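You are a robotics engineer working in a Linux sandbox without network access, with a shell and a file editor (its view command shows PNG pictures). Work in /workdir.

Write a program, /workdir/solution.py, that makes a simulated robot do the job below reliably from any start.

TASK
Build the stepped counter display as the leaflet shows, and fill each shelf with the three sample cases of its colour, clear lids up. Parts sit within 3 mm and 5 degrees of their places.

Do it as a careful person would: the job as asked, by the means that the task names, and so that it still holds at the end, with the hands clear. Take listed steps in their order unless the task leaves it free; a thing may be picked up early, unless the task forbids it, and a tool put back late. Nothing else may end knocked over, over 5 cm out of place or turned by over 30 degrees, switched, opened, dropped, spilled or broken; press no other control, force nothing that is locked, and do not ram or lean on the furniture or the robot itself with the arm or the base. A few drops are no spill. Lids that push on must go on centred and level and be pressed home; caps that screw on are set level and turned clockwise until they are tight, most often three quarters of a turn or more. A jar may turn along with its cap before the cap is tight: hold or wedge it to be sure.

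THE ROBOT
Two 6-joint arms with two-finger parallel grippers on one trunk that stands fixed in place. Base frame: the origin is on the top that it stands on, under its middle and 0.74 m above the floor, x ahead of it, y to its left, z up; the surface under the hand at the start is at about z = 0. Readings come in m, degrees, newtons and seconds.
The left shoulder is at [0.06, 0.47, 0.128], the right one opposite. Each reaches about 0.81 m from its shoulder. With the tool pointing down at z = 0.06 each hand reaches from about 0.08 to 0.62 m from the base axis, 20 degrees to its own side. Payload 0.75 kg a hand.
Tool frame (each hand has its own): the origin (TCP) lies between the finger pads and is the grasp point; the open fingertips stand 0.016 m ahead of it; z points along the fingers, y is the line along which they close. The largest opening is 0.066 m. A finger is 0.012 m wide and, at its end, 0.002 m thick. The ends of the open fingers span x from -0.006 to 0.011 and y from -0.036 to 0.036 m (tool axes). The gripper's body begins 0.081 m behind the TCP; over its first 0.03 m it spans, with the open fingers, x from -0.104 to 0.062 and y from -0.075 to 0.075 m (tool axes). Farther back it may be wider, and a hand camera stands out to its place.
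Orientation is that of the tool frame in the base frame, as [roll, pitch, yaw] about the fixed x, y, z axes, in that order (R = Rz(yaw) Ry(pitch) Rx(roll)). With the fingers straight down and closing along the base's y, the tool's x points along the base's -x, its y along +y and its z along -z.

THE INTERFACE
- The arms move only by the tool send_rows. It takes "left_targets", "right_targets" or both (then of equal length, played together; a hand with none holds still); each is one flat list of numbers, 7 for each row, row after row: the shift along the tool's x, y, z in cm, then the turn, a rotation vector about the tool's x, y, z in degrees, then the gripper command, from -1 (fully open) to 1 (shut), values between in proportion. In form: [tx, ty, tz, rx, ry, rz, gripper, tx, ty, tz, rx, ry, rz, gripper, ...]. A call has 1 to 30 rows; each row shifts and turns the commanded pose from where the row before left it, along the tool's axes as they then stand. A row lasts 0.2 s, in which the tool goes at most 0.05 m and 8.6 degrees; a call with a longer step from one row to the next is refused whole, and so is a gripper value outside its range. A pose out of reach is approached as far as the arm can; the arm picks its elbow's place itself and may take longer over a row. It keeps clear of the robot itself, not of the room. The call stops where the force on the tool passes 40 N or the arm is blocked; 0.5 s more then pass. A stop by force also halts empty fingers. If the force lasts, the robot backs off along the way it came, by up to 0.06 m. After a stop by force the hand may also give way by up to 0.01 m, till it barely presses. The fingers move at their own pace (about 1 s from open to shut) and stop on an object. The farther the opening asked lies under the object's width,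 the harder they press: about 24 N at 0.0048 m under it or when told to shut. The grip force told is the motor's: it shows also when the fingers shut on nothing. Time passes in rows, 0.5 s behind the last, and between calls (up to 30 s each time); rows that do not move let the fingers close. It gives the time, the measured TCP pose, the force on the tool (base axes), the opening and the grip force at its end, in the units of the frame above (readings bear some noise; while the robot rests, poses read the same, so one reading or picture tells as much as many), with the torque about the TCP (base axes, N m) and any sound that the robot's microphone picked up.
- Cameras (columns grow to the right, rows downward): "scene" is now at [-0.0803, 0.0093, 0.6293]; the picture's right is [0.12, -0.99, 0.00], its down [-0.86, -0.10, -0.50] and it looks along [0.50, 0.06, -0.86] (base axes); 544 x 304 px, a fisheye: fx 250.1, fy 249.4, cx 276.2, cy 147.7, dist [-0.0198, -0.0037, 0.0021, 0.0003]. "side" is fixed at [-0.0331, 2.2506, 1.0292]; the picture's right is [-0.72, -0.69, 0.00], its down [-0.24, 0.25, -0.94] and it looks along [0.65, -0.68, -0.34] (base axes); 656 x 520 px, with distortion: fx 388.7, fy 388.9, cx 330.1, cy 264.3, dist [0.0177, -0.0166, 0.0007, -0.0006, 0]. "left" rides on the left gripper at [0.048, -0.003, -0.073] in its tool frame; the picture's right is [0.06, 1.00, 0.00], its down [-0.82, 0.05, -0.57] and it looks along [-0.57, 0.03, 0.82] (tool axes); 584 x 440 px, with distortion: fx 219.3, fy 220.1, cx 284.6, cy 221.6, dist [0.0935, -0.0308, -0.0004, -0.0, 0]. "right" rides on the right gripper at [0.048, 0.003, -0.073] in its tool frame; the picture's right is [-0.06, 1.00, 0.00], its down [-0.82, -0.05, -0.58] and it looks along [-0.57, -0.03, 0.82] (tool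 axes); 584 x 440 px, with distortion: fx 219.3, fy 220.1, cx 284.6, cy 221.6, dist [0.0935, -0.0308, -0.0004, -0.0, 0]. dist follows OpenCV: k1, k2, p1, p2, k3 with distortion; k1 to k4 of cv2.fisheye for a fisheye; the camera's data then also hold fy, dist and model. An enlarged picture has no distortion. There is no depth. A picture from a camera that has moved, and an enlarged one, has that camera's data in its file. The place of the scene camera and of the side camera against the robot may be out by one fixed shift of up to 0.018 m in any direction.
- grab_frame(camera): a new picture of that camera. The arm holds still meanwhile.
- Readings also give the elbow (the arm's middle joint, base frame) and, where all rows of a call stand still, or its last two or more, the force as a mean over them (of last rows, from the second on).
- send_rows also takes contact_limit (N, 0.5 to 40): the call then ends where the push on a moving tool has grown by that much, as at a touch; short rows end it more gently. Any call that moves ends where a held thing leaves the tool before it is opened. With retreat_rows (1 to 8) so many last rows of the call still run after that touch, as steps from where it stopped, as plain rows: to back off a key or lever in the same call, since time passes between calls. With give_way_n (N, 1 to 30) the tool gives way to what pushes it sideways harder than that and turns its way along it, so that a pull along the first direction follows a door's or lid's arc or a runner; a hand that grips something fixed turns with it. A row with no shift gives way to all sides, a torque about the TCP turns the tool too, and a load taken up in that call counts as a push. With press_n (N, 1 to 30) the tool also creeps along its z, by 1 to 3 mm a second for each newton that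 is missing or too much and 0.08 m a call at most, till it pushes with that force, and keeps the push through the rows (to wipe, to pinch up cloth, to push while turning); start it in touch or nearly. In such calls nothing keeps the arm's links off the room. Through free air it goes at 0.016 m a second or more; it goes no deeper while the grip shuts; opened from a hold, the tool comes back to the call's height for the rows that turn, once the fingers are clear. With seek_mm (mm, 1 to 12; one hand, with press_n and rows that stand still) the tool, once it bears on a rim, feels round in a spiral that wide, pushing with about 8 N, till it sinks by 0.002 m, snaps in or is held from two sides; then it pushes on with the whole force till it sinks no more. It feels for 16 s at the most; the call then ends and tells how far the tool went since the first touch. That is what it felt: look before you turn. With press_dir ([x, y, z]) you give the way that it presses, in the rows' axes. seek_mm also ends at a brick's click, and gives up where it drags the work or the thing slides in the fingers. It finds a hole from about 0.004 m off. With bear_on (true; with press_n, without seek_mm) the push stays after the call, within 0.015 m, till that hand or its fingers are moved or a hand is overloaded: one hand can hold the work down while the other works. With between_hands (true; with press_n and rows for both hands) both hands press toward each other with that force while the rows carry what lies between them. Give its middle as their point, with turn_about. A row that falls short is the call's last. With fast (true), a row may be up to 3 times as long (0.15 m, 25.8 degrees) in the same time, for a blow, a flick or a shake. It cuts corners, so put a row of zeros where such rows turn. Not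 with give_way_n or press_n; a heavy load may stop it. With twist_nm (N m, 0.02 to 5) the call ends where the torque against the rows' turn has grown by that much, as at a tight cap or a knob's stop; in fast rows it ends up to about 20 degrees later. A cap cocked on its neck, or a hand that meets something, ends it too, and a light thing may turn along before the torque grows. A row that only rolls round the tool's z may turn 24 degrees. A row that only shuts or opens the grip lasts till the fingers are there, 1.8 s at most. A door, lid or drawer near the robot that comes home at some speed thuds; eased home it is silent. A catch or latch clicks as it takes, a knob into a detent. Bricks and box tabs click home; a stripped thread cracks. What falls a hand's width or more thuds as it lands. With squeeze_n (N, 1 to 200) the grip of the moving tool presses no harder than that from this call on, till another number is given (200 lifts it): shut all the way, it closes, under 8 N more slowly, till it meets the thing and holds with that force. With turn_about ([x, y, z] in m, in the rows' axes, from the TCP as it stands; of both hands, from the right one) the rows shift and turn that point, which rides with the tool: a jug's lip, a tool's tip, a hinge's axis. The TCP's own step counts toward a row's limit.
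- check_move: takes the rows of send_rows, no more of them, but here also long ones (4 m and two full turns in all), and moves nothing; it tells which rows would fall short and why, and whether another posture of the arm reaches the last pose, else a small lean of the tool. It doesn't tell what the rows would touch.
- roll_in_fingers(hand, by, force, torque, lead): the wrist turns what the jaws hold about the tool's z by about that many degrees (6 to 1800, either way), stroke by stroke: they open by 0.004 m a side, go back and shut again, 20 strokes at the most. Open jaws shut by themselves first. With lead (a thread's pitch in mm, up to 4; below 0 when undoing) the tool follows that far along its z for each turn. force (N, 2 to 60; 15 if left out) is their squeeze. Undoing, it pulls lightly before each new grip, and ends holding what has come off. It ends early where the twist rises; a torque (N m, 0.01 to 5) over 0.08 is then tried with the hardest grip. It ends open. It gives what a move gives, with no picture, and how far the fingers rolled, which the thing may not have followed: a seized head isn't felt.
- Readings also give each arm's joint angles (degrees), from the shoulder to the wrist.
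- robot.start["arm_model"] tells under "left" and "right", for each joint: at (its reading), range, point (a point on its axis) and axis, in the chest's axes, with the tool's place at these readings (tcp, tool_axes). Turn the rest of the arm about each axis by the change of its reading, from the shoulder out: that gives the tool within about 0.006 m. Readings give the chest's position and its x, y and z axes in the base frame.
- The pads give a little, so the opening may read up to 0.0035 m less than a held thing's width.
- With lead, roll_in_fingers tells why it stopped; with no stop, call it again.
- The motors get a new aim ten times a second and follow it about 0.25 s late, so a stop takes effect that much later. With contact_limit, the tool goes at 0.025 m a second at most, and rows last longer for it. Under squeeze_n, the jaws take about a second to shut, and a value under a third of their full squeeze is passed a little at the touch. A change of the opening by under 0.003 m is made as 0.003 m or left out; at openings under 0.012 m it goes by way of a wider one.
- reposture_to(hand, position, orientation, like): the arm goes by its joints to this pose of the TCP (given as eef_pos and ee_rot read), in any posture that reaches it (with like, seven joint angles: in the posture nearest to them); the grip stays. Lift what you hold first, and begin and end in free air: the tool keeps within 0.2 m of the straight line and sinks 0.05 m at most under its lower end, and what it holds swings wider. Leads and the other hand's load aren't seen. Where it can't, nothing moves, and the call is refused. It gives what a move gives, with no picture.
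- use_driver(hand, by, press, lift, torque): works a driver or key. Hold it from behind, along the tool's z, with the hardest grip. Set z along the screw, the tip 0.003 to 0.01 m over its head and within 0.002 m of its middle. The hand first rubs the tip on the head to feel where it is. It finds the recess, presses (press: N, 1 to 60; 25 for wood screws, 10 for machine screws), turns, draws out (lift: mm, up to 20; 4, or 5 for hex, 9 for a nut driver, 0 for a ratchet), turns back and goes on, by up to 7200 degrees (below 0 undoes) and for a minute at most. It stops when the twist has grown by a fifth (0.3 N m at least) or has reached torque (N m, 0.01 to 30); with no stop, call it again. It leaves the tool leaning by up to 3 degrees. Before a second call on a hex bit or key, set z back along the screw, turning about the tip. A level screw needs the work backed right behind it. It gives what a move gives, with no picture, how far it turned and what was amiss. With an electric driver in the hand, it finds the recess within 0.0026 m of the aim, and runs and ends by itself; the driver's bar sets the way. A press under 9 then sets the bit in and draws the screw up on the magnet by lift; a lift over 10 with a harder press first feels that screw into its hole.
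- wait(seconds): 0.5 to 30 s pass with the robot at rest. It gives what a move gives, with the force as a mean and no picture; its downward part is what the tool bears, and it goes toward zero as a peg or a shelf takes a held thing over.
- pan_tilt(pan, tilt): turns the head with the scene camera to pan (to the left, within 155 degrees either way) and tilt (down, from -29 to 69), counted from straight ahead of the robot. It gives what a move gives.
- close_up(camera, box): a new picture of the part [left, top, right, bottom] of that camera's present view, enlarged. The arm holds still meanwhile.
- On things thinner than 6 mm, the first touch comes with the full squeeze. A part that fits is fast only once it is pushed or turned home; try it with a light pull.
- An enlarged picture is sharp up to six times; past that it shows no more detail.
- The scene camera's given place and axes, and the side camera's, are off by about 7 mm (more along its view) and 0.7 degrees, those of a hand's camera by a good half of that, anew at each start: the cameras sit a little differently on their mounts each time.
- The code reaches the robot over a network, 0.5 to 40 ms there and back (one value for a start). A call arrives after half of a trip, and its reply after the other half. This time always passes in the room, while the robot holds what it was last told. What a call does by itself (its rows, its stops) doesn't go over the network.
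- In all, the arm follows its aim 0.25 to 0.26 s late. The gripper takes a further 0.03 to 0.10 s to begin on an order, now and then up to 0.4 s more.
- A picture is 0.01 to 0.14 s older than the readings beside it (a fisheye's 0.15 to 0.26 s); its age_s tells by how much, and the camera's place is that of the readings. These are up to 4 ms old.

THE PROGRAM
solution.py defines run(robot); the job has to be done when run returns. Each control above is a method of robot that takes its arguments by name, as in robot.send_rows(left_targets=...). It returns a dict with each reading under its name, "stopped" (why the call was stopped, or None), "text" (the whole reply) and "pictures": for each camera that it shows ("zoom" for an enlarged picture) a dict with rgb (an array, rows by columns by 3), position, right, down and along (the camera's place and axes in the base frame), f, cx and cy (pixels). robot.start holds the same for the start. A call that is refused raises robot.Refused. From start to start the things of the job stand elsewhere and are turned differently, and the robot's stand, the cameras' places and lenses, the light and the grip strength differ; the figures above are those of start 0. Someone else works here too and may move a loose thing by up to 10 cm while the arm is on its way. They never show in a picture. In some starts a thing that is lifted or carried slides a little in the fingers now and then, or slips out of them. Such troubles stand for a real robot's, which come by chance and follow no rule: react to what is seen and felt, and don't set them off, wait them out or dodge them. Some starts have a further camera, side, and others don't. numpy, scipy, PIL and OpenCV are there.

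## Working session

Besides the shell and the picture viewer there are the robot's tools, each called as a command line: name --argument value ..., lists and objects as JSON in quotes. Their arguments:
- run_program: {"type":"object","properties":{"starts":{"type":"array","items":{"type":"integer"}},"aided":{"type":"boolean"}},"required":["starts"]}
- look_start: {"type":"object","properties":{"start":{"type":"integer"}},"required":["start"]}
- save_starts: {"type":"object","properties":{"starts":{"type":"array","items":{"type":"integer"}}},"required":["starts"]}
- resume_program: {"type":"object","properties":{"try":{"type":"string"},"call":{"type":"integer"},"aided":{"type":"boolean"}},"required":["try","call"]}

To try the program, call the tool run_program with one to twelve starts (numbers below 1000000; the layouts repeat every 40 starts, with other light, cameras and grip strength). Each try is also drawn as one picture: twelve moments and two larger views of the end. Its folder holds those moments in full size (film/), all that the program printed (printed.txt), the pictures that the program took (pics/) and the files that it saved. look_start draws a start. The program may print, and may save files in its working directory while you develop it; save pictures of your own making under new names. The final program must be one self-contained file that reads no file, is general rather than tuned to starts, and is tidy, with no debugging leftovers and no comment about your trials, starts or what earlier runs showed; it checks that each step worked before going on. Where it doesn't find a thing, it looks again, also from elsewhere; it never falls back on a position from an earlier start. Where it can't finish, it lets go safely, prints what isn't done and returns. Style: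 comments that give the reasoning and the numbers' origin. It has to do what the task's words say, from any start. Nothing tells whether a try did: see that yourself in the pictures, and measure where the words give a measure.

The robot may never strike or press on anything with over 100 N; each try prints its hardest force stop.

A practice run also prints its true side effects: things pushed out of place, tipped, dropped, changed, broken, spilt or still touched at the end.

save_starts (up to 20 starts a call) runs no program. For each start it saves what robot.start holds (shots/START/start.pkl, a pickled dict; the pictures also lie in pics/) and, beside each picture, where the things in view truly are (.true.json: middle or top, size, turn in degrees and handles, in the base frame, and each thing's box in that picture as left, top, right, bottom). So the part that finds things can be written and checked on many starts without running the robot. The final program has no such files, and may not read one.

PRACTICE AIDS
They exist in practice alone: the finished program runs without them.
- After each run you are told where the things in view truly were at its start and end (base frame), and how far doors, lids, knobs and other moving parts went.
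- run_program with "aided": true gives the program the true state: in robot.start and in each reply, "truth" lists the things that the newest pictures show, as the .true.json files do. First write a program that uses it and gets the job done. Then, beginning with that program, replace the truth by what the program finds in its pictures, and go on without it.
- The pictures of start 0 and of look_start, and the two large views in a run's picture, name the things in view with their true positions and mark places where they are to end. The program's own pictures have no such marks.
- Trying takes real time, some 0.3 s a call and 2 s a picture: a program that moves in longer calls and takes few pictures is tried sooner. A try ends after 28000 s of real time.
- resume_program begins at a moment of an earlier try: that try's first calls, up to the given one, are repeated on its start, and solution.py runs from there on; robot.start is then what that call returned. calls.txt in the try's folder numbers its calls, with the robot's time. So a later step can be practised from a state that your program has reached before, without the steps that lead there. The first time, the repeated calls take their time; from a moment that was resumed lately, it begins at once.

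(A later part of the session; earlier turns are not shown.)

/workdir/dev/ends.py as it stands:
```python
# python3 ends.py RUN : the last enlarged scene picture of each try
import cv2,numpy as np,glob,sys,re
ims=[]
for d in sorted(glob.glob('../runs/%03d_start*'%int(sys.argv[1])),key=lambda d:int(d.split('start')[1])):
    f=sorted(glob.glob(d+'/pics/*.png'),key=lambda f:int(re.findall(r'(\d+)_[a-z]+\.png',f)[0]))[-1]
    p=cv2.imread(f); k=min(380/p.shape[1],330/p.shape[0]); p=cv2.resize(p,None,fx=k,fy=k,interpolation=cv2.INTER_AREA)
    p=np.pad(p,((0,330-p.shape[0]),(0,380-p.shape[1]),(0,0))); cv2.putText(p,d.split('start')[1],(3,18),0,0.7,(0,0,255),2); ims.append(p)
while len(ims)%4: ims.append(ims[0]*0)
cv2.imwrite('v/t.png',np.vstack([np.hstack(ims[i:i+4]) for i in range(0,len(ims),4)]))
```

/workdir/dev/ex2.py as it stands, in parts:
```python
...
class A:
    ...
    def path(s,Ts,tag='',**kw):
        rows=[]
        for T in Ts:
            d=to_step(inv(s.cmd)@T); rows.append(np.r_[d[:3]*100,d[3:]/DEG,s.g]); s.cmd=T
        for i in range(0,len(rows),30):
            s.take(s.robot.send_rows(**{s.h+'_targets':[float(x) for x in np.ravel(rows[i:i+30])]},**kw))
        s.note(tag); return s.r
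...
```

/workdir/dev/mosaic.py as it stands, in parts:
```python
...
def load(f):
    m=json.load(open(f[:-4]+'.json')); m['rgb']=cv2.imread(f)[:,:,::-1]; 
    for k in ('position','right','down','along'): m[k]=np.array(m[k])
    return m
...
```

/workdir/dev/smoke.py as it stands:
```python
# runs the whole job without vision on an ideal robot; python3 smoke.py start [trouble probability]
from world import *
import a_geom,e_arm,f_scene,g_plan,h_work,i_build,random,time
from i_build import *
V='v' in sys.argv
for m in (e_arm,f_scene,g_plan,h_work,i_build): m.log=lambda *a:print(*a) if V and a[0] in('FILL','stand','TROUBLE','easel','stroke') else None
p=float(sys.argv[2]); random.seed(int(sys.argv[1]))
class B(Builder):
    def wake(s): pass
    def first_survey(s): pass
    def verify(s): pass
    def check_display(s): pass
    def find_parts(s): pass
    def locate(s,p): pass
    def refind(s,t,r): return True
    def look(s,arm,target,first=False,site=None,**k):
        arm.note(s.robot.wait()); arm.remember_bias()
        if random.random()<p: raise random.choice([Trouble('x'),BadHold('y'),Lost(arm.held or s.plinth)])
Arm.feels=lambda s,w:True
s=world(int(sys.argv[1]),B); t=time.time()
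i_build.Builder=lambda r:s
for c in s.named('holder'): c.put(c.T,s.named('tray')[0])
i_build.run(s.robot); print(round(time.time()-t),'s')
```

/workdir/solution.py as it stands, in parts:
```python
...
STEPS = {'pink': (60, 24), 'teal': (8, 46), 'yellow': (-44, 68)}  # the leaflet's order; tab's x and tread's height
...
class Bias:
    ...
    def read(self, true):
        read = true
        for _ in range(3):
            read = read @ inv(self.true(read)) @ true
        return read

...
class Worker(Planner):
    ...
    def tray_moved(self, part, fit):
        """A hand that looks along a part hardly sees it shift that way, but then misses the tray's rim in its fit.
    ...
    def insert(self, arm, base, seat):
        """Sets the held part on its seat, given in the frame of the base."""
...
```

```bash
cd /workdir/dev; L=../runs/087_start220/log.txt; grep -n -E "WRONG|FILL|PLACED|lifted|^ *at |TRAY|STATE" $L | sed 's/, / /g' | cut -c1-150 | sed -n 1,22p; echo ...; grep -n -E "FILL case|PLACED case|refind plinth|WRONG header" $L | sed 's/, / /g' | cut -c1-110; echo; ./lg 87:223 . 170 | sed -n '/WRONG header/,$p' | grep -E "WRONG|FILL|look|seen|PLACED|TRAY|lifted|at header"
```

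```text
23:STATE 1 call 47
61:at plinth [-0.4 0.0 1.9 0.1 0.2 -0.2]
70:STATE 2 call 88
71:WRONG cheek 20
72:FILL cheek wood [0.0 -88.0 9.0] left 0.81 [559.2 188.9 4.0 0.0 0.0 -1.1] [-37.8 0.0 64.5 0.0 172.0 0.0]
75:TRAY cheek 0.79 False
86:at cheek [-0.1 -0.2 -0.9 0.4 -0.1 0.0]
88:lifted 4.8 [557.4 190.2 36.6 0.1 0.3 -1.5]
111:PLACED cheek wood [ 0.5  0.3 -0.3] 0.5
112:STATE 3 call 142
113:WRONG cheek -36
114:FILL cheek wood [0.0 88.0 9.0] left 0.91 [521.6 141.5 4.0 -0.0 -0.0 -1.1] [-40.1 0.0 64.6 0.0 164.0 0.0]
117:TRAY cheek 0.72 False
129:at cheek [-0.3 -0.5 -0.3 0.6 -0.2 0.5]
131:lifted 4.8 [515.6 140.5 38.4 -0.0 0.2 -0.7]
151:PLACED cheek wood [-0.1 -0.5  0.3] 0.7
152:STATE 4 call 197
185:at plinth [0.6 -0.1 -0.2 0.1 0.1 -0.2]
207:at plinth [2.1 0.1 2.9 -0.1 0.7 -0.2]
217:STATE 5 call 253
218:WRONG shelf 0
219:FILL shelf pink [60.0 0.0 33.0] right 0.6 [546.0 -333.2 4.0 0.0 0.0 175.3] [0.0 16.2 18.8 116.4 116.4 -20.5]
...
28:refind plinth wood q0.73 c1.00 [0.1 0.5 -0.0 0.0 -0.1 0.2] 
68:refind plinth wood q0.84 c1.00 [-0.7 -1.3 -0.1 0.0 -0.0 -0.0] 
153:refind plinth wood q0.88 c1.00 [-0.0 0.2 -0.2 0.0 0.0 0.0] 
191:refind plinth wood q0.87 c1.00 [-2.6 -0.5 -0.3 0.1 0.0 1.1] 
215:refind plinth wood q0.86 c1.00 [1.6 -0.6 -0.3 -0.0 -0.0 1.1] 
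267:refind plinth wood q0.88 c0.93 [0.0 -0.0 -0.4 -0.1 0.0 0.2] 
333:refind plinth wood q0.88 c0.89 [0.2 0.2 -0.4 -0.0 -0.1 0.0] 
392:FILL case pink [0.0 54.0 4.0] left 0.89 [466.4 359.3 4.0 0.0 0.0 85.4] [-1.7 0.0 24.9 -179.3 0.0 15.7]
429:PLACED case pink [-0.5 -0.1  0.2] 1.3
431:FILL case pink [0.0 -54.0 4.0] left 0.89 [539.0 298.6 4.0 0.0 0.0 82.9] [-1.7 0.0 24.9 -179.3 0.0 15.7]
466:PLACED case pink [-0.4 -0.6  0.4] 0.3
468:FILL case pink [0.0 0.0 4.0] left 0.89 [613.1 237.5 4.0 0.0 0.0 85.2] [-0.0 -1.7 24.9 122.0 122.0 -10.7]
505:PLACED case pink [ 0.2 -0.3  0.3] 0.3
507:FILL case teal [0.0 54.0 4.0] left 0.85 [616.2 357.7 4.0 -0.0 0.0 2.7] [0.0 1.2 25.8 116.4 116.4 -20.5]
545:PLACED case teal [ 0.  -0.2  0.5] 0.4
547:FILL case teal [0.0 -54.0 4.0] left 0.83 [464.1 240.8 4.0 0.0 0.0 3.3] [2.7 -0.0 26.0 -175.7 0.0 39.0]
583:PLACED case teal [-0.   0.7  0.5] 0.7
585:FILL case teal [0.0 0.0 4.0] left 0.85 [540.6 238.9 4.0 -0.0 0.0 97.4] [1.2 -0.0 25.8 -177.3 0.0 31.3]
634:PLACED case teal [0.4 0.3 0.6] 0.4
636:FILL case yellow [0.0 54.0 4.0] left 0.75 [525.1 350.9 4.0 0.0 0.0 86.0] [5.5 -0.0 26.1 -171.7 0.0 54.1]
673:PLACED case yellow [-0.2  0.3  0.2] 0.6
675:FILL case yellow [0.0 -54.0 4.0] left 0.79 [600.2 307.5 4.0 0.0 0.0 7.1] [0.0 5.5 26.1 107.3 107.3 -33.8]
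715:PLACED case yellow [-0.7 -0.3  0.3] 0.5
717:FILL case yellow [0.0 0.0 4.0] left 0.79 [465.9 300.1 4.0 0.0 0.0 97.4] [5.5 -0.0 26.1 -171.7 0.0 54.1]
788:refind plinth wood q0.69 c0.87 [-0.6 0.1 -0.0 -0.1 -0.2 0.1] 
795:FILL case yellow [0.0 0.0 4.0] left 0.79 [466.1 298.1 4.0 0.0 0.0 97.1] [-5.5 0.0 26.1 0.0 145.0 -0.0]
835:PLACED case yellow [-0.2  0.3  0.6] 1.4
837:WRONG header -54
845:refind plinth wood q0.70 c0.87 [-0.2 0.3 -0.0 -0.0 -0.1 -0.1] 
891:refind plinth wood q0.74 c0.79 [0.0 -0.1 -0.1 -0.0 -0.0 -0.0] 

WRONG header -40
FILL header blue [-77.0 0.0 81.0] right 0.96 [454.0 -334.9 4.0 0.0 0.0 -0.1] [0.0 1.7 68.5 -122.0 122.0 10.7]
look right header q0.55 all0.62 [[68 68]]  by [1.5 -0.9 0.1 -0.5 -0.3 -0.2] 
TRAY header 0.79 False
look right header q0.68 all0.64 [[35 47]]  by [-1.6 -3.8 -0.4 0.5 0.4 -0.4] 
at header [-0.2 0.1 -1.8 0.8 0.3 -0.4]
lifted 2.8 [454.1 -334.4 39.0 -0.1 -0.7 0.6]
look right plinth q0.68 all0.67 [[289 289] [162 162] [17 17] [18 39]] held0.65 by [-0.2 0.1 -0.4 0.1 -0.1 0.1] [-41.9 -0.1 7.2 0.0 0.2 0.1]
  seen [-1.6 39.5 50.1 -0.2 -0.1 -0.1]
look right plinth q0.68 all0.68 [[297 297] [199 199] [46 46]] held0.64 by [0.6 0.2 0.7 -0.1 -0.1 -0.1] [-42.1 -0.1 6.7 0.3 0.4 0.2]
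  seen [0.1 -0.2 39.4 -0.2 -0.2 -0.2]
look right plinth q0.70 all0.69 [[320 320] [202 203] [45 45]] held0.66 by [-0.6 -0.2 -0.3 0.1 0.1 0.1] [-42.1 0.1 7.4 0.1 0.5 0.0]
  seen [-0.2 0.3 1.4 0.9 0.1 0.2]
look right header q0.68 all0.69 [[318 318] [171 171] [52 53]]  by [0.3 0.3 0.1 0.0 -0.1 -0.0] 
PLACED header blue [-0.3 -0.9  0.3] 0.3
```

```bash
cd /workdir/dev; grep -n "look" smoke.py; echo ---; sed -n '/    def look(self, arm, target/,/    def take(/p' ../solution.py | tail -58; echo ---; sed -n 717,790p ../runs/087_start220/log.txt | grep -v "steer\|refind" | sed 's/, / /g' | cut -c1-230
```

```text
16:    def look(s,arm,target,first=False,site=None,**k):
---
            if arm.held not in edge_on:
                hunt_held(own)
        hunt(arm.hand, free[arm.hand], (own[:1], sure), (others, held), good=0.5, wider=1.5)
        if arm.held in edge_on:
            free[arm.pads] = spread((6, 0.25, 6), (0.4, 4, 0.4))  # its print repeats its outline 10 mm farther in
            hunt_held(others)
        for thing in unsure:
            hunt(thing, free[thing], (others if thing in edge_on else own + others, [thing]))
        fit = fit_all()
        if fit.quality(*group) < CLEAR[target.name] + 0.05 and target.parent is None:
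            hunt(target, spread((8, 8, 0.2), (0.05, 0.05, 6)), (own + others, group))
            fit = fit_all()
        for bodies in [group] + [held] * len(held):
            if fit.quality(*bodies) < CLEAR[bodies[0].name]:
                raise Lost(bodies[0])
        if self.lid_merit(target, own[-1:] + others) < 0.5:
            raise Lost(target)
        arm.remember_bias()
        return fit

    def tray_moved(self, part, fit):
        """A hand that looks along a part hardly sees it shift that way, but then misses the tray's rim in its fit.
        If it does, the scene camera decides."""
        tray = self.tray_at(part.T[:3, 3])
        if part.name in ('case', 'plinth') or part.parent or fit.quality(tray) > CLEAR['tray'] + GOOD:
            return False
        stood, self.views = tray.T, []
        return not self.refind(tray, 0.008) or gap(stood, tray.T)[0] > 12

    def come_to(self, arm, thing, hold, opening):
        """Brings the open fingers round a thing."""
        def look(first):
            small = thing.name == 'case' or thing.askew
            stood, hand = thing.T, arm.hand.T
            fit = self.look(arm, thing, first, carry(thing.T, 1.5 * thing.shape.corners) if small else None)
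            # After the first look the hand's place is known to 4 mm; if it seems to jump, the thing has. The
            # fingers may have no room where it is now, so the grasp has to be planned anew.
            jump = gap(stood, thing.T)[0] + gap(hand, arm.hand.T)[0] * (not first)
            if jump > 12 or first and self.tray_moved(thing, fit):
                raise Trouble(f'the {thing.name} has been moved')

        arm.asked = opening
        # From low down the camera sees little of the plinth but one straight ridge, which leaves the pose open.
        self.travel(arm, self.hover_over(arm, thing.T @ hold, 100 if thing is self.plinth else 30))
        look(True)
        above = carry(thing.T, thing.shape.corners)[:, 2].max() - carry(thing.T @ hold, TIP)[2]
        across = (thing.T @ hold)[:3, 1]
        up = unit(UP - across * across[2])  # along the pads, also where the thing lies tilted
        near = shifted(thing.T @ hold, up * (min(above, 0.012) + 0.012))
        arm.descend(near)
        arm.steer(near, 1.5, 1.0)
        look(False)
        arm.steer(shifted(thing.T @ hold, up * 0.008), 1.0, 1.5, 3)
        arm.steer(thing.T @ hold, 1.0, 2.5, 3)
        if thing.name in ('shelf', 'plinth'):  # they are so low that each millimetre of the hold counts
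            self.lower(arm, thing.T @ hold, 2)

    def take(self, arm, thing, hold, opening, width):
---
FILL case yellow [0.0 0.0 4.0] left 0.79 [465.9 300.1 4.0 0.0 0.0 97.4] [5.5 -0.0 26.1 -171.7 0.0 54.1]
   ov 91 after call 862
look left case q0.84 all0.85 [[53 53]]  by [-1.2 0.5 0.4 0.1 -0.1 0.2] 
  lid 0.96
   ov 92 after call 867
look left case q0.80 all0.81 [[50 50]]  by [-0.0 -0.4 0.1 0.1 -0.1 0.1] 
  lid 0.99
at case [-0.3 -0.7 0.1 -0.2 -0.1 0.1]
opening 33.8
lifted 33.8 [464.3 301.7 39.3 -0.1 -0.7 97.3]
   ov 93 after call 878
look left shelf q0.75 all0.70 [[307 307] [97 97] [187 187]] held0.60 by [0.4 -0.3 0.2 -0.1 -0.0 0.1] [-0.1 -0.1 -0.1 -0.1 0.4 -0.1]
  seen [1.4 2.7 35.6 -0.1 0.4 -0.1]
   ov 94 after call 887
look left shelf q0.72 all0.68 [[310 310] [122 122] [187 192]] held0.60 by [-0.2 0.3 0.1 0.1 -0.1 -0.0] [-0.1 -0.1 -0.1 -0.1 0.4 -0.1]
  seen [-0.2 0.5 16.7 0.3 0.3 -0.1]
  lower [0.9 -0.1 6.4] [1.0 -0.3 4.8] [0.0 -0.2 4.8] [-0.6 -0.1 3.8] [-0.7 -0.1 3.6] [-1.6 -0.1 3.6]
   ov 95 after call 901
look left shelf q0.70 all0.66 [[268 270] [103 103] [195 195]] held0.54 by [-0.0 0.3 0.1 0.0 -0.6 0.1] [-0.1 0.0 -0.1 -0.1 0.4 -0.2]
  seen [-0.4 -0.3 3.4 0.1 1.2 -0.2]
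   ov 96 after call 910
look left shelf q0.72 all0.68 [[305 306] [124 124] [182 185]] held0.59 by [0.2 -0.5 -0.7 -0.0 0.5 -0.1] [-0.1 -0.0 -0.1 -0.1 0.4 -0.2]
  seen [-1.3 -1.0 13.8 -0.3 -0.5 0.0]
  lower [0.6 0.6 11.9] [-0.4 0.8 15.4]
   ov 97 after call 920
look left shelf q0.72 all0.68 [[307 307] [122 122] [184 187]] held0.60 by [-0.2 0.1 0.4 -0.0 0.1 -0.0] [-0.1 -0.1 -0.1 -0.0 0.4 -0.1]
  seen [-1.0 0.7 15.5 0.2 -0.0 0.0]
TROUBLE something lies under the case
STATE 19 call 925
   ov 98 after call 928
look left tray q0.60 all0.65 [[123 123] [59 59]] held0.67 by [4.0 0.8 -3.0 0.2 -0.6 0.1] [-0.0 -0.2 0.0 -0.0 0.2 -0.1]
  seen [5.7 -0.3 29.9 -0.3 0.9 -0.1]
   ov 99 after call 933
look left tray q0.62 all0.62 [[130 131] [54 54]] held0.61 by [-2.4 -0.3 1.1 0.0 0.4 0.1] [0.0 -0.0 -0.1 -0.1 0.4 -0.1]
  seen [-0.9 0.3 16.2 0.1 -0.6 0.1]
  lower [0.5 -0.2 10.6] [0.7 0.1 7.8] [0.5 -0.5 6.1] [0.3 -0.9 3.9] [0.5 -0.5 2.0] [0.6 -0.8 0.2]
   ov 100 after call 945
look left tray q0.64 all0.65 [[147 147] [51 54]] held0.65 by [-1.4 0.6 -1.2 -0.7 0.5 0.6] [0.0 -0.1 -0.1 -0.1 0.4 -0.1]
  seen [0.8 -1.9 1.9 -0.8 -0.4 -0.1]
```

```bash
cd /workdir/dev; sed -n 10,30p smoke.py; python3 - <<'EOF'
s=open('smoke.py').read()
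if 'tray_moved' not in s:
    s=s.replace("    def look(s,arm,target,first=False,site=None,**k):","    def tray_moved(s,part,fit): return False\n    def look(s,arm,target,first=False,site=None,**k):")
    open('smoke.py','w').write(s)
EOF
python3 build.py; python3 smoke.py 6 0.03 | tail -3; cp ../solution.py /tmp/solution_088.py; grep -c -E "DBG|log\(|harness|sys\.path" ../solution.py
```

```text
    def first_survey(s): pass
    def verify(s): pass
    def check_display(s): pass
    def find_parts(s): pass
    def locate(s,p): pass
    def refind(s,t,r): return True
    def look(s,arm,target,first=False,site=None,**k):
        arm.note(s.robot.wait()); arm.remember_bias()
        if random.random()<p: raise random.choice([Trouble('x'),BadHold('y'),Lost(arm.held or s.plinth)])
Arm.feels=lambda s,w:True
s=world(int(sys.argv[1]),B); t=time.time()
i_build.Builder=lambda r:s
for c in s.named('holder'): c.put(c.T,s.named('tray')[0])
i_build.run(s.robot); print(round(time.time()-t),'s')
never read: ['run']
undefined: set()
2467 lines; longer than 130: []
Trying again: the plinth is not where it was
The display is built and filled.
12 s
1
```

run_program --starts '[224,225,226,227,228,229,253,260,261,262]'

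```text
start 224: the program ran to its end; ended at 1007 s after 954 calls; force stops 0; side effects: none; picture: runs/088_start224/film.png
truly, at the start (base frame, m): display plinth middle [0.532, 0.02, 0.011], turned 102.0 degrees; stepped cheek middle [0.546, 0.203, 0.055], turned 93.0 degrees; stepped cheek middle [0.543, 0.251, 0.055], turned 93.0 degrees; display shelf middle [0.554, -0.306, 0.009], turned 81.0 degrees; sample case middle [0.536, 0.361, 0.013], turned 86.0 degrees; sample case middle [0.615, 0.305, 0.013], turned 86.0 degrees; sample case middle [0.42, 0.423, 0.013], turned -30.0 degrees; display shelf middle [0.481, -0.295, 0.009], turned 81.0 degrees; sample case middle [0.608, 0.425, 0.013], turned 96.0 degrees; sample case middle [0.465, 0.296, 0.013], turned 96.0 degrees; sample case middle [0.54, 0.301, 0.013], turned 101.0 degrees; display shelf middle [0.627, -0.317, 0.009], turned 81.0 degrees; sample case middle [0.461, 0.356, 0.013], turned 101.0 degrees; sample case middle [0.491, 0.413, 0.013], turned -68.0 degrees; sample case middle [0.611, 0.365, 0.013], turned 91.0 degrees; header sign middle [0.42, -0.286, 0.042], turned 81.0 degrees
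truly, at the end (base frame, m): display plinth middle [0.439, 0.014, 0.011], turned -139.0 degrees; stepped cheek middle [0.372, -0.044, 0.06], turned -139.0 degrees; stepped cheek middle [0.506, 0.071, 0.06], turned -139.0 degrees; display shelf middle [0.401, 0.058, 0.038], turned -139.0 degrees; sample case middle [0.442, 0.093, 0.046], turned 131.0 degrees; sample case middle [0.36, 0.022, 0.046], turned 41.0 degrees; sample case middle [0.401, 0.058, 0.046], turned -49.0 degrees; display shelf middle [0.435, 0.019, 0.06], turned -139.0 degrees; sample case middle [0.475, 0.053, 0.068], turned 131.0 degrees; sample case middle [0.394, -0.016, 0.068], turned 131.0 degrees; sample case middle [0.434, 0.019, 0.068], turned 131.0 degrees; display shelf middle [0.469, -0.02, 0.082], turned 41.0 degrees; sample case middle [0.509, 0.015, 0.09], turned 132.0 degrees; sample case middle [0.428, -0.056, 0.09], turned -49.0 degrees; sample case middle [0.469, -0.02, 0.09], turned 131.0 degrees; header sign middle [0.49, -0.044, 0.119], turned -139.0 degrees
The display is built and filled.

start 225: the program ran to its end; ended at 1151 s after 1092 calls; force stops 0; side effects: none; picture: runs/088_start225/film.png
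truly, at the start (base frame, m): display plinth middle [0.581, -0.058, 0.011], turned -88.0 degrees; stepped cheek middle [0.53, 0.137, 0.055], turned 90.0 degrees; stepped cheek middle [0.53, 0.185, 0.055], turned 90.0 degrees; display shelf middle [0.569, -0.322, 0.009], turned 88.0 degrees; sample case middle [0.53, 0.295, 0.013], turned 83.0 degrees; sample case middle [0.61, 0.228, 0.013], turned -71.0 degrees; sample case middle [0.363, 0.326, 0.009], turned 148.0 degrees; display shelf middle [0.495, -0.319, 0.009], turned 88.0 degrees; sample case middle [0.605, 0.355, 0.013], turned 93.0 degrees; sample case middle [0.448, 0.376, 0.013], turned -58.0 degrees; sample case middle [0.53, 0.235, 0.013], turned 98.0 degrees; display shelf middle [0.643, -0.324, 0.009], turned 88.0 degrees; sample case middle [0.455, 0.295, 0.013], turned 98.0 degrees; sample case middle [0.53, 0.355, 0.013], turned 88.0 degrees; sample case middle [0.605, 0.295, 0.013], turned 88.0 degrees; header sign middle [0.433, -0.318, 0.042], turned 88.0 degrees
truly, at the end (base frame, m): display plinth middle [0.433, -0.043, 0.011], turned 40.0 degrees; stepped cheek middle [0.365, -0.099, 0.06], turned -140.0 degrees; stepped cheek middle [0.501, 0.013, 0.06], turned -140.0 degrees; display shelf middle [0.395, 0.003, 0.038], turned -140.0 degrees; sample case middle [0.353, -0.032, 0.046], turned 130.0 degrees; sample case middle [0.396, 0.003, 0.046], turned -50.0 degrees; sample case middle [0.437, 0.037, 0.046], turned 129.0 degrees; display shelf middle [0.427, -0.037, 0.06], turned -141.0 degrees; sample case middle [0.469, -0.004, 0.068], turned 129.0 degrees; sample case middle [0.386, -0.072, 0.068], turned -51.0 degrees; sample case middle [0.428, -0.037, 0.068], turned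 129.0 degrees; display shelf middle [0.461, -0.077, 0.082], turned 40.0 degrees; sample case middle [0.502, -0.043, 0.09], turned 129.0 degrees; sample case middle [0.419, -0.113, 0.09], turned 130.0 degrees; sample case middle [0.46, -0.077, 0.09], turned 40.0 degrees; header sign middle [0.482, -0.102, 0.119], turned 39.0 degrees
The display is built and filled.

start 226: the program ran to its end; ended at 1259 s after 1214 calls; force stops 0; side effects: none; picture: runs/088_start226/film.png
truly, at the start (base frame, m): display plinth middle [0.492, -0.046, 0.011], turned 101.0 degrees; stepped cheek middle [0.48, 0.137, 0.055], turned 90.0 degrees; stepped cheek middle [0.48, 0.185, 0.055], turned 90.0 degrees; display shelf middle [0.491, -0.366, 0.009], turned 76.0 degrees; sample case middle [0.48, 0.295, 0.013], turned 83.0 degrees; sample case middle [0.555, 0.235, 0.013], turned 83.0 degrees; sample case middle [0.405, 0.355, 0.013], turned 83.0 degrees; display shelf middle [0.419, -0.348, 0.009], turned 76.0 degrees; sample case middle [0.555, 0.355, 0.013], turned 93.0 degrees; sample case middle [0.363, 0.243, 0.013], turned 9.0 degrees; sample case middle [0.48, 0.235, 0.013], turned 98.0 degrees; display shelf middle [0.563, -0.384, 0.009], turned 76.0 degrees; sample case middle [0.313, 0.377, 0.009], turned -102.0 degrees; sample case middle [0.458, 0.36, 0.013], turned 7.0 degrees; sample case middle [0.555, 0.295, 0.013], turned 88.0 degrees; header sign middle [0.359, -0.333, 0.042], turned 76.0 degrees
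truly, at the end (base frame, m): display plinth middle [0.406, -0.028, 0.011], turned -160.0 degrees; stepped cheek middle [0.324, -0.059, 0.06], turned -160.0 degrees; stepped cheek middle [0.489, 0.003, 0.06], turned -160.0 degrees; display shelf middle [0.386, 0.028, 0.038], turned -159.0 degrees; sample case middle [0.335, 0.008, 0.046], turned 111.0 degrees; sample case middle [0.386, 0.028, 0.046], turned 111.0 degrees; sample case middle [0.436, 0.047, 0.046], turned 21.0 degrees; display shelf middle [0.403, -0.021, 0.06], turned 20.0 degrees; sample case middle [0.352, -0.041, 0.068], turned 110.0 degrees; sample case middle [0.455, -0.003, 0.068], turned -70.0 degrees; sample case middle [0.403, -0.022, 0.068], turned 110.0 degrees; display shelf middle [0.421, -0.07, 0.082], turned -160.0 degrees; sample case middle [0.422, -0.07, 0.09], turned -159.0 degrees; sample case middle [0.471, -0.052, 0.09], turned -159.0 degrees; sample case middle [0.371, -0.089, 0.09], turned 111.0 degrees; header sign middle [0.434, -0.1, 0.119], turned -160.0 degrees
Trying again: the case does not go in
The display is built and filled.

start 227: the program ran to its end; ended at 1086 s after 974 calls; force stops 0; side effects: none; picture: runs/088_start227/film.png
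truly, at the start (base frame, m): display plinth middle [0.568, -0.084, 0.011], turned -80.0 degrees; stepped cheek middle [0.53, 0.137, 0.055], turned 90.0 degrees; stepped cheek middle [0.53, 0.185, 0.055], turned 90.0 degrees; display shelf middle [0.546, -0.368, 0.009], turned 95.0 degrees; sample case middle [0.362, 0.261, 0.009], turned -111.0 degrees; sample case middle [0.605, 0.235, 0.013], turned 83.0 degrees; sample case middle [0.455, 0.355, 0.013], turned 83.0 degrees; display shelf middle [0.472, -0.375, 0.009], turned 95.0 degrees; sample case middle [0.605, 0.355, 0.013], turned 93.0 degrees; sample case middle [0.551, 0.298, 0.013], turned -110.0 degrees; sample case middle [0.447, 0.236, 0.013], turned 3.0 degrees; display shelf middle [0.62, -0.362, 0.009], turned 95.0 degrees; sample case middle [0.5, 0.24, 0.013], turned -84.0 degrees; sample case middle [0.53, 0.355, 0.013], turned 88.0 degrees; sample case middle [0.605, 0.295, 0.013], turned 88.0 degrees; header sign middle [0.411, -0.38, 0.042], turned 95.0 degrees
truly, at the end (base frame, m): display plinth middle [0.466, -0.047, 0.011], turned 39.0 degrees; stepped cheek middle [0.398, -0.103, 0.06], turned -141.0 degrees; stepped cheek middle [0.535, 0.007, 0.06], turned -141.0 degrees; display shelf middle [0.43, -0.001, 0.038], turned 39.0 degrees; sample case middle [0.388, -0.035, 0.046], turned -141.0 degrees; sample case middle [0.43, -0.002, 0.046], turned 39.0 degrees; sample case middle [0.472, 0.032, 0.046], turned 129.0 degrees; display shelf middle [0.462, -0.042, 0.06], turned 39.0 degrees; sample case middle [0.504, -0.008, 0.068], turned 129.0 degrees; sample case middle [0.419, -0.076, 0.068], turned 129.0 degrees; sample case middle [0.462, -0.042, 0.068], turned 129.0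 degrees; display shelf middle [0.493, -0.082, 0.082], turned 39.0 degrees; sample case middle [0.451, -0.115, 0.09], turned -51.0 degrees; sample case middle [0.536, -0.048, 0.09], turned 128.0 degrees; sample case middle [0.494, -0.081, 0.09], turned 129.0 degrees; header sign middle [0.514, -0.108, 0.119], turned 39.0 degrees
The display is built and filled.

start 228: the program ran to its end; ended at 1145 s after 1087 calls; force stops 0; side effects: none; picture: runs/088_start228/film.png
truly, at the start (base frame, m): display plinth middle [0.5, -0.049, 0.011], turned 91.0 degrees; stepped cheek middle [0.53, 0.137, 0.055], turned 90.0 degrees; stepped cheek middle [0.53, 0.185, 0.055], turned 90.0 degrees; display shelf middle [0.561, -0.323, 0.009], turned 79.0 degrees; sample case middle [0.516, 0.293, 0.013], turned -178.0 degrees; sample case middle [0.605, 0.235, 0.013], turned 83.0 degrees; sample case middle [0.36, 0.332, 0.009], turned 145.0 degrees; display shelf middle [0.488, -0.309, 0.009], turned 79.0 degrees; sample case middle [0.605, 0.355, 0.013], turned 93.0 degrees; sample case middle [0.455, 0.235, 0.013], turned 93.0 degrees; sample case middle [0.545, 0.222, 0.013], turned 178.0 degrees; display shelf middle [0.633, -0.337, 0.009], turned 79.0 degrees; sample case middle [0.455, 0.295, 0.013], turned 98.0 degrees; sample case middle [0.503, 0.38, 0.013], turned 147.0 degrees; sample case middle [0.605, 0.295, 0.013], turned 88.0 degrees; header sign middle [0.427, -0.297, 0.042], turned 79.0 degrees
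truly, at the end (base frame, m): display plinth middle [0.439, -0.029, 0.011], turned -159.0 degrees; stepped cheek middle [0.521, 0.002, 0.06], turned -159.0 degrees; stepped cheek middle [0.357, -0.061, 0.06], turned -159.0 degrees; display shelf middle [0.418, 0.026, 0.038], turned 21.0 degrees; sample case middle [0.368, 0.006, 0.046], turned -159.0 degrees; sample case middle [0.469, 0.045, 0.046], turned 21.0 degrees; sample case middle [0.418, 0.026, 0.046], turned 111.0 degrees; display shelf middle [0.437, -0.022, 0.06], turned 21.0 degrees; sample case middle [0.387, -0.042, 0.068], turned 111.0 degrees; sample case middle [0.487, -0.003, 0.068], turned -159.0 degrees; sample case middle [0.438, -0.023, 0.068], turned -159.0 degrees; display shelf middle [0.456, -0.071, 0.082], turned 21.0 degrees; sample case middle [0.507, -0.052, 0.09], turned 111.0 degrees; sample case middle [0.406, -0.091, 0.09], turned 21.0 degrees; sample case middle [0.455, -0.072, 0.09], turned 111.0 degrees; header sign middle [0.467, -0.101, 0.119], turned -159.0 degrees
The display is built and filled.

start 229: the program ran to its end; ended at 1030 s after 953 calls; force stops 0; side effects: none; picture: runs/088_start229/film.png
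truly, at the start (base frame, m): display plinth middle [0.474, -0.035, 0.011], turned 93.0 degrees; stepped cheek middle [0.484, 0.133, 0.055], turned 93.0 degrees; stepped cheek middle [0.481, 0.181, 0.055], turned 93.0 degrees; display shelf middle [0.514, -0.295, 0.009], turned 87.0 degrees; sample case middle [0.475, 0.291, 0.013], turned 86.0 degrees; sample case middle [0.32, 0.228, 0.009], turned 96.0 degrees; sample case middle [0.354, 0.358, 0.013], turned 16.0 degrees; display shelf middle [0.441, -0.291, 0.009], turned 87.0 degrees; sample case middle [0.546, 0.355, 0.013], turned 96.0 degrees; sample case middle [0.556, 0.245, 0.013], turned -1.0 degrees; sample case middle [0.466, 0.227, 0.013], turned 56.0 degrees; display shelf middle [0.588, -0.3, 0.009], turned 87.0 degrees; sample case middle [0.4, 0.287, 0.013], turned 101.0 degrees; sample case middle [0.483, 0.374, 0.013], turned -77.0 degrees; sample case middle [0.55, 0.295, 0.013], turned 91.0 degrees; header sign middle [0.379, -0.287, 0.042], turned 87.0 degrees
truly, at the end (base frame, m): display plinth middle [0.402, -0.031, 0.011], turned -159.0 degrees; stepped cheek middle [0.485, 0.0, 0.06], turned -159.0 degrees; stepped cheek middle [0.32, -0.063, 0.06], turned -159.0 degrees; display shelf middle [0.381, 0.024, 0.038], turned -159.0 degrees; sample case middle [0.331, 0.004, 0.046], turned 111.0 degrees; sample case middle [0.431, 0.043, 0.046], turned 21.0 degrees; sample case middle [0.381, 0.024, 0.046], turned -69.0 degrees; display shelf middle [0.399, -0.024, 0.06], turned 21.0 degrees; sample case middle [0.349, -0.043, 0.068], turned 111.0 degrees; sample case middle [0.449, -0.005, 0.068], turned 21.0 degrees; sample case middle [0.399, -0.024, 0.068], turned 112.0 degrees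; display shelf middle [0.419, -0.073, 0.082], turned -159.0 degrees; sample case middle [0.469, -0.054, 0.09], turned 111.0 degrees; sample case middle [0.368, -0.092, 0.09], turned -69.0 degrees; sample case middle [0.419, -0.073, 0.09], turned 110.0 degrees; header sign middle [0.43, -0.103, 0.119], turned -159.0 degrees
The display is built and filled.

start 253: the program ran to its end; ended at 1067 s after 975 calls; force stops 0; side effects: none; picture: runs/088_start253/film.png
truly, at the start (base frame, m): display plinth middle [0.52, 0.037, 0.011], turned 82.0 degrees; stepped cheek middle [0.521, 0.204, 0.055], turned 90.0 degrees; stepped cheek middle [0.521, 0.252, 0.055], turned 90.0 degrees; display shelf middle [0.54, -0.243, 0.009], turned 98.0 degrees; sample case middle [0.522, 0.362, 0.013], turned 83.0 degrees; sample case middle [0.597, 0.301, 0.013], turned 83.0 degrees; sample case middle [0.408, 0.365, 0.013], turned 40.0 degrees; display shelf middle [0.467, -0.254, 0.009], turned 98.0 degrees; sample case middle [0.579, 0.422, 0.013], turned -3.0 degrees; sample case middle [0.408, 0.299, 0.013], turned 92.0 degrees; sample case middle [0.522, 0.302, 0.013], turned 98.0 degrees; display shelf middle [0.613, -0.232, 0.009], turned 98.0 degrees; sample case middle [0.467, 0.335, 0.013], turned 92.0 degrees; sample case middle [0.485, 0.414, 0.013], turned -86.0 degrees; sample case middle [0.597, 0.361, 0.013], turned 88.0 degrees; header sign middle [0.405, -0.263, 0.042], turned 98.0 degrees
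truly, at the end (base frame, m): display plinth middle [0.461, 0.022, 0.011], turned -130.0 degrees; stepped cheek middle [0.405, -0.046, 0.06], turned -130.0 degrees; stepped cheek middle [0.517, 0.09, 0.06], turned -130.0 degrees; display shelf middle [0.416, 0.06, 0.038], turned 50.0 degrees; sample case middle [0.45, 0.102, 0.046], turned 140.0 degrees; sample case middle [0.382, 0.019, 0.046], turned 50.0 degrees; sample case middle [0.416, 0.06, 0.046], turned 140.0 degrees; display shelf middle [0.456, 0.027, 0.06], turned -130.0 degrees; sample case middle [0.422, -0.015, 0.068], turned 50.0 degrees; sample case middle [0.491, 0.068, 0.068], turned 50.0 degrees; sample case middle [0.456, 0.026, 0.068], turned 140.0 degrees; display shelf middle [0.495, -0.006, 0.082], turned 50.0 degrees; sample case middle [0.46, -0.048, 0.09], turned 140.0 degrees; sample case middle [0.53, 0.035, 0.09], turned -40.0 degrees; sample case middle [0.496, -0.007, 0.09], turned 140.0 degrees; header sign middle [0.52, -0.028, 0.119], turned 50.0 degrees
The display is built and filled.

start 260: the program ran to its end; ended at 1058 s after 980 calls; force stops 0; side effects: none; picture: runs/088_start260/film.png
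truly, at the start (base frame, m): display plinth middle [0.568, -0.064, 0.011], turned -88.0 degrees; stepped cheek middle [0.53, 0.144, 0.055], turned 89.0 degrees; stepped cheek middle [0.531, 0.192, 0.055], turned 89.0 degrees; display shelf middle [0.54, -0.331, 0.009], turned 85.0 degrees; sample case middle [0.533, 0.302, 0.013], turned 82.0 degrees; sample case middle [0.607, 0.24, 0.013], turned 82.0 degrees; sample case middle [0.459, 0.363, 0.013], turned 82.0 degrees; display shelf middle [0.466, -0.325, 0.009], turned 85.0 degrees; sample case middle [0.609, 0.36, 0.013], turned 92.0 degrees; sample case middle [0.457, 0.243, 0.013], turned 92.0 degrees; sample case middle [0.532, 0.242, 0.013], turned 97.0 degrees; display shelf middle [0.613, -0.337, 0.009], turned 85.0 degrees; sample case middle [0.458, 0.303, 0.013], turned 97.0 degrees; sample case middle [0.518, 0.354, 0.013], turned 86.0 degrees; sample case middle [0.593, 0.31, 0.013], turned 7.0 degrees; header sign middle [0.404, -0.32, 0.042], turned 85.0 degrees
truly, at the end (base frame, m): display plinth middle [0.457, -0.036, 0.011], turned 41.0 degrees; stepped cheek middle [0.39, -0.093, 0.06], turned -139.0 degrees; stepped cheek middle [0.523, 0.022, 0.06], turned -139.0 degrees; display shelf middle [0.418, 0.01, 0.038], turned -139.0 degrees; sample case middle [0.377, -0.024, 0.046], turned 131.0 degrees; sample case middle [0.417, 0.011, 0.046], turned 41.0 degrees; sample case middle [0.458, 0.046, 0.046], turned 131.0 degrees; display shelf middle [0.451, -0.029, 0.06], turned 41.0 degrees; sample case middle [0.41, -0.064, 0.068], turned 131.0 degrees; sample case middle [0.491, 0.006, 0.068], turned 131.0 degrees; sample case middle [0.451, -0.028, 0.068], turned 131.0 degrees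; display shelf middle [0.485, -0.068, 0.082], turned 41.0 degrees; sample case middle [0.444, -0.103, 0.09], turned 131.0 degrees; sample case middle [0.526, -0.032, 0.09], turned 131.0 degrees; sample case middle [0.484, -0.068, 0.09], turned 41.0 degrees; header sign middle [0.507, -0.094, 0.119], turned -139.0 degrees
Trying again: the right arm stopped: stopped in row 7 (right hand): the held thing left the tool; the commanded pose is now the measured one
The display is built and filled.

start 261: the program ran to its end; ended at 1032 s after 942 calls; force stops 0; side effects: none; picture: runs/088_start261/film.png
truly, at the start (base frame, m): display plinth middle [0.57, -0.081, 0.011], turned -21.0 degrees; stepped cheek middle [0.53, 0.137, 0.055], turned 90.0 degrees; stepped cheek middle [0.53, 0.185, 0.055], turned 90.0 degrees; display shelf middle [0.542, -0.376, 0.009], turned 85.0 degrees; sample case middle [0.513, 0.298, 0.013], turned -5.0 degrees; sample case middle [0.605, 0.235, 0.013], turned 83.0 degrees; sample case middle [0.366, 0.356, 0.009], turned 159.0 degrees; display shelf middle [0.468, -0.369, 0.009], turned 85.0 degrees; sample case middle [0.447, 0.239, 0.013], turned 108.0 degrees; sample case middle [0.366, 0.288, 0.009], turned 33.0 degrees; sample case middle [0.53, 0.235, 0.013], turned 98.0 degrees; display shelf middle [0.615, -0.383, 0.009], turned 85.0 degrees; sample case middle [0.455, 0.295, 0.013], turned 98.0 degrees; sample case middle [0.53, 0.355, 0.013], turned 88.0 degrees; sample case middle [0.605, 0.295, 0.013], turned 88.0 degrees; header sign middle [0.406, -0.363, 0.042], turned 85.0 degrees
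truly, at the end (base frame, m): display plinth middle [0.435, -0.043, 0.011], turned -139.0 degrees; stepped cheek middle [0.369, -0.1, 0.06], turned -139.0 degrees; stepped cheek middle [0.502, 0.015, 0.06], turned -139.0 degrees; display shelf middle [0.396, 0.002, 0.038], turned 41.0 degrees; sample case middle [0.438, 0.037, 0.046], turned 41.0 degrees; sample case middle [0.397, 0.003, 0.046], turned 41.0 degrees; sample case middle [0.355, -0.034, 0.046], turned 131.0 degrees; display shelf middle [0.43, -0.037, 0.06], turned 41.0 degrees; sample case middle [0.39, -0.073, 0.068], turned 131.0 degrees; sample case middle [0.43, -0.037, 0.068], turned -49.0 degrees; sample case middle [0.471, -0.003, 0.068], turned 131.0 degrees; display shelf middle [0.464, -0.077, 0.082], turned -139.0 degrees; sample case middle [0.424, -0.112, 0.09], turned 131.0 degrees; sample case middle [0.506, -0.041, 0.09], turned 131.0 degrees; sample case middle [0.463, -0.077, 0.09], turned 131.0 degrees; header sign middle [0.486, -0.101, 0.119], turned -139.0 degrees
The display is built and filled.

start 262: the program ran to its end; ended at 1107 s after 1023 calls; force stops 0; side effects: none; picture: runs/088_start262/film.png
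truly, at the start (base frame, m): display plinth middle [0.508, -0.047, 0.011], turned 86.0 degrees; stepped cheek middle [0.534, 0.141, 0.055], turned 90.0 degrees; stepped cheek middle [0.534, 0.189, 0.055], turned 90.0 degrees; display shelf middle [0.541, -0.338, 0.009], turned 86.0 degrees; sample case middle [0.534, 0.299, 0.013], turned 83.0 degrees; sample case middle [0.609, 0.239, 0.013], turned 83.0 degrees; sample case middle [0.459, 0.359, 0.013], turned 83.0 degrees; display shelf middle [0.468, -0.333, 0.009], turned 86.0 degrees; sample case middle [0.609, 0.359, 0.013], turned 93.0 degrees; sample case middle [0.439, 0.238, 0.013], turned -163.0 degrees; sample case middle [0.361, 0.296, 0.009], turned 123.0 degrees; display shelf middle [0.615, -0.343, 0.009], turned 86.0 degrees; sample case middle [0.442, 0.303, 0.013], turned 3.0 degrees; sample case middle [0.534, 0.359, 0.013], turned 88.0 degrees; sample case middle [0.609, 0.299, 0.013], turned 88.0 degrees; header sign middle [0.406, -0.329, 0.042], turned 86.0 degrees
truly, at the end (base frame, m): display plinth middle [0.432, -0.03, 0.011], turned -160.0 degrees; stepped cheek middle [0.515, -0.001, 0.06], turned -160.0 degrees; stepped cheek middle [0.349, -0.061, 0.06], turned -160.0 degrees; display shelf middle [0.412, 0.026, 0.038], turned -160.0 degrees; sample case middle [0.362, 0.008, 0.046], turned 110.0 degrees; sample case middle [0.413, 0.026, 0.046], turned 20.0 degrees; sample case middle [0.463, 0.044, 0.046], turned 109.0 degrees; display shelf middle [0.43, -0.024, 0.06], turned 20.0 degrees; sample case middle [0.481, -0.005, 0.068], turned 110.0 degrees; sample case middle [0.38, -0.042, 0.068], turned -70.0 degrees; sample case middle [0.43, -0.024, 0.068], turned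 -160.0 degrees; display shelf middle [0.447, -0.073, 0.082], turned 20.0 degrees; sample case middle [0.397, -0.091, 0.09], turned 20.0 degrees; sample case middle [0.499, -0.055, 0.09], turned 110.0 degrees; sample case middle [0.448, -0.073, 0.09], turned 110.0 degrees; header sign middle [0.458, -0.103, 0.119], turned 20.0 degrees
The display is built and filled.
```

```bash
cd /workdir/dev; python3 ends.py 88; cp v/t.png v/ends88.png; grep -n -E "DBG|log\(|harness|sys\.path" ../solution.py; cmp ../solution.py ../runs/088_start262/solution.py && echo same as tried
cat > /tmp/measure2.py <<'EOF'
import numpy as np, sys
sys.path.insert(0,'/workdir'); import solution as S
D = {
224: "439 14 -139;372 -44 -139;506 71 -139;401 58 -139;442 93 131;360 22 41;401 58 -49;435 19 -139;475 53 131;394 -16 131;434 19 131;469 -20 41;509 15 132;428 -56 -49;469 -20 131;490 -44 -139",
225: "433 -43 40;365 -99 -140;501 13 -140;395 3 -140;353 -32 130;396 3 -50;437 37 129;427 -37 -141;469 -4 129;386 -72 -51;428 -37 129;461 -77 40;502 -43 129;419 -113 130;460 -77 40;482 -102 39",
226: "406 -28 -160;324 -59 -160;489 3 -160;386 28 -159;335 8 111;386 28 111;436 47 21;403 -21 20;352 -41 110;455 -3 -70;403 -22 110;421 -70 -160;422 -70 -159;471 -52 -159;371 -89 111;434 -100 -160",
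227: "466 -47 39;398 -103 -141;535 7 -141;430 -1 39;388 -35 -141;430 -2 39;472 32 129;462 -42 39;504 -8 129;419 -76 129;462 -42 129;493 -82 39;451 -115 -51;536 -48 128;494 -81 129;514 -108 39",
228: "439 -29 -159;521 2 -159;357 -61 -159;418 26 21;368 6 -159;469 45 21;418 26 111;437 -22 21;387 -42 111;487 -3 -159;438 -23 -159;456 -71 21;507 -52 111;406 -91 21;455 -72 111;467 -101 -159",
229: "402 -31 -159;485 0 -159;320 -63 -159;381 24 -159;331 4 111;431 43 21;381 24 -69;399 -24 21;349 -43 111;449 -5 21;399 -24 112;419 -73 -159;469 -54 111;368 -92 -69;419 -73 110;430 -103 -159",
253: "461 22 -130;405 -46 -130;517 90 -130;416 60 50;450 102 140;382 19 50;416 60 140;456 27 -130;422 -15 50;491 68 50;456 26 140;495 -6 50;460 -48 140;530 35 -40;496 -7 140;520 -28 50",
260: "457 -36 41;390 -93 -139;523 22 -139;418 10 -139;377 -24 131;417 11 41;458 46 131;451 -29 41;410 -64 131;491 6 131;451 -28 131;485 -68 41;444 -103 131;526 -32 131;484 -68 41;507 -94 -139",
261: "435 -43 -139;369 -100 -139;502 15 -139;396 2 41;438 37 41;397 3 41;355 -34 131;430 -37 41;390 -73 131;430 -37 -49;471 -3 131;464 -77 -139;424 -112 131;506 -41 131;463 -77 131;486 -101 -139",
262: "432 -30 -160;515 -1 -160;349 -61 -160;412 26 -160;362 8 110;413 26 20;463 44 109;430 -24 20;481 -5 110;380 -42 -70;430 -24 -160;447 -73 20;397 -91 20;499 -55 110;448 -73 110;458 -103 20"}
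for k, s in D.items():
    a = np.array([[float(v) for v in p.split()] for p in s.split(';')])
    t = np.radians(a[0, 2]); u = np.array([np.cos(t), np.sin(t)]); v = np.array([-u[1], u[0]])
    q = np.c_[(a[:, :2] - a[0, :2]) @ u, (a[:, :2] - a[0, :2]) @ v]
    if q[-1, 1] > 0: q = -q
    depth = [0, 0, 0] + [x for x, _ in S.STEPS.values() for _ in range(4)] + [S.FORK_X]
    side = [(0,), (S.CHEEK_Y,), (S.CHEEK_Y,)] + [(0,), (0, 54), (0, 54), (0, 54)] * 3 + [(0,)]
    err = np.hypot([min(abs(abs(x) - w) for w in W) for x, W in zip(q[:, 0], side)], q[:, 1] - depth)
    print(k, 'worst offset %.1f mm' % err.max(), 'worst turn %.0f deg' % np.abs((a[:, 2] - a[0, 2] + 45) % 90 - 45).max())
EOF
python3 /tmp/measure2.py; rm -rf /workdir/__pycache__
python3 - <<'EOF'
import glob,json,re,cv2,numpy as np
# the wide scene pictures mark the surveys; show what came just before the later ones
rows=[]
for s in (260,226):
    d=f'/workdir/runs/088_start{s}'
    pics=sorted((int(re.findall(r'/(\d+)_',f)[-1]),f) for f in glob.glob(d+'/pics/*_zoom.png'))
    wide=[n for n,f in pics if cv2.imread(f).shape[:2]==(544,544) and json.load(open(f[:-3]+'json'))['f']<300]
    print(s,wide)
EOF
```

```text
334:        self.log = np.log(self.rgb + 20)
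same as tried
224 worst offset 2.5 mm worst turn 1 deg
225 worst offset 1.9 mm worst turn 1 deg
226 worst offset 2.1 mm worst turn 1 deg
227 worst offset 2.4 mm worst turn 1 deg
228 worst offset 2.4 mm worst turn 0 deg
229 worst offset 1.9 mm worst turn 1 deg
253 worst offset 2.0 mm worst turn 0 deg
260 worst offset 2.2 mm worst turn 0 deg
261 worst offset 1.8 mm worst turn 0 deg
262 worst offset 2.4 mm worst turn 1 deg
260 [48, 68, 74, 226, 229, 308, 311, 1027, 1029]
226 [48, 69, 74, 222, 225, 1038, 1040, 1263, 1265]
```

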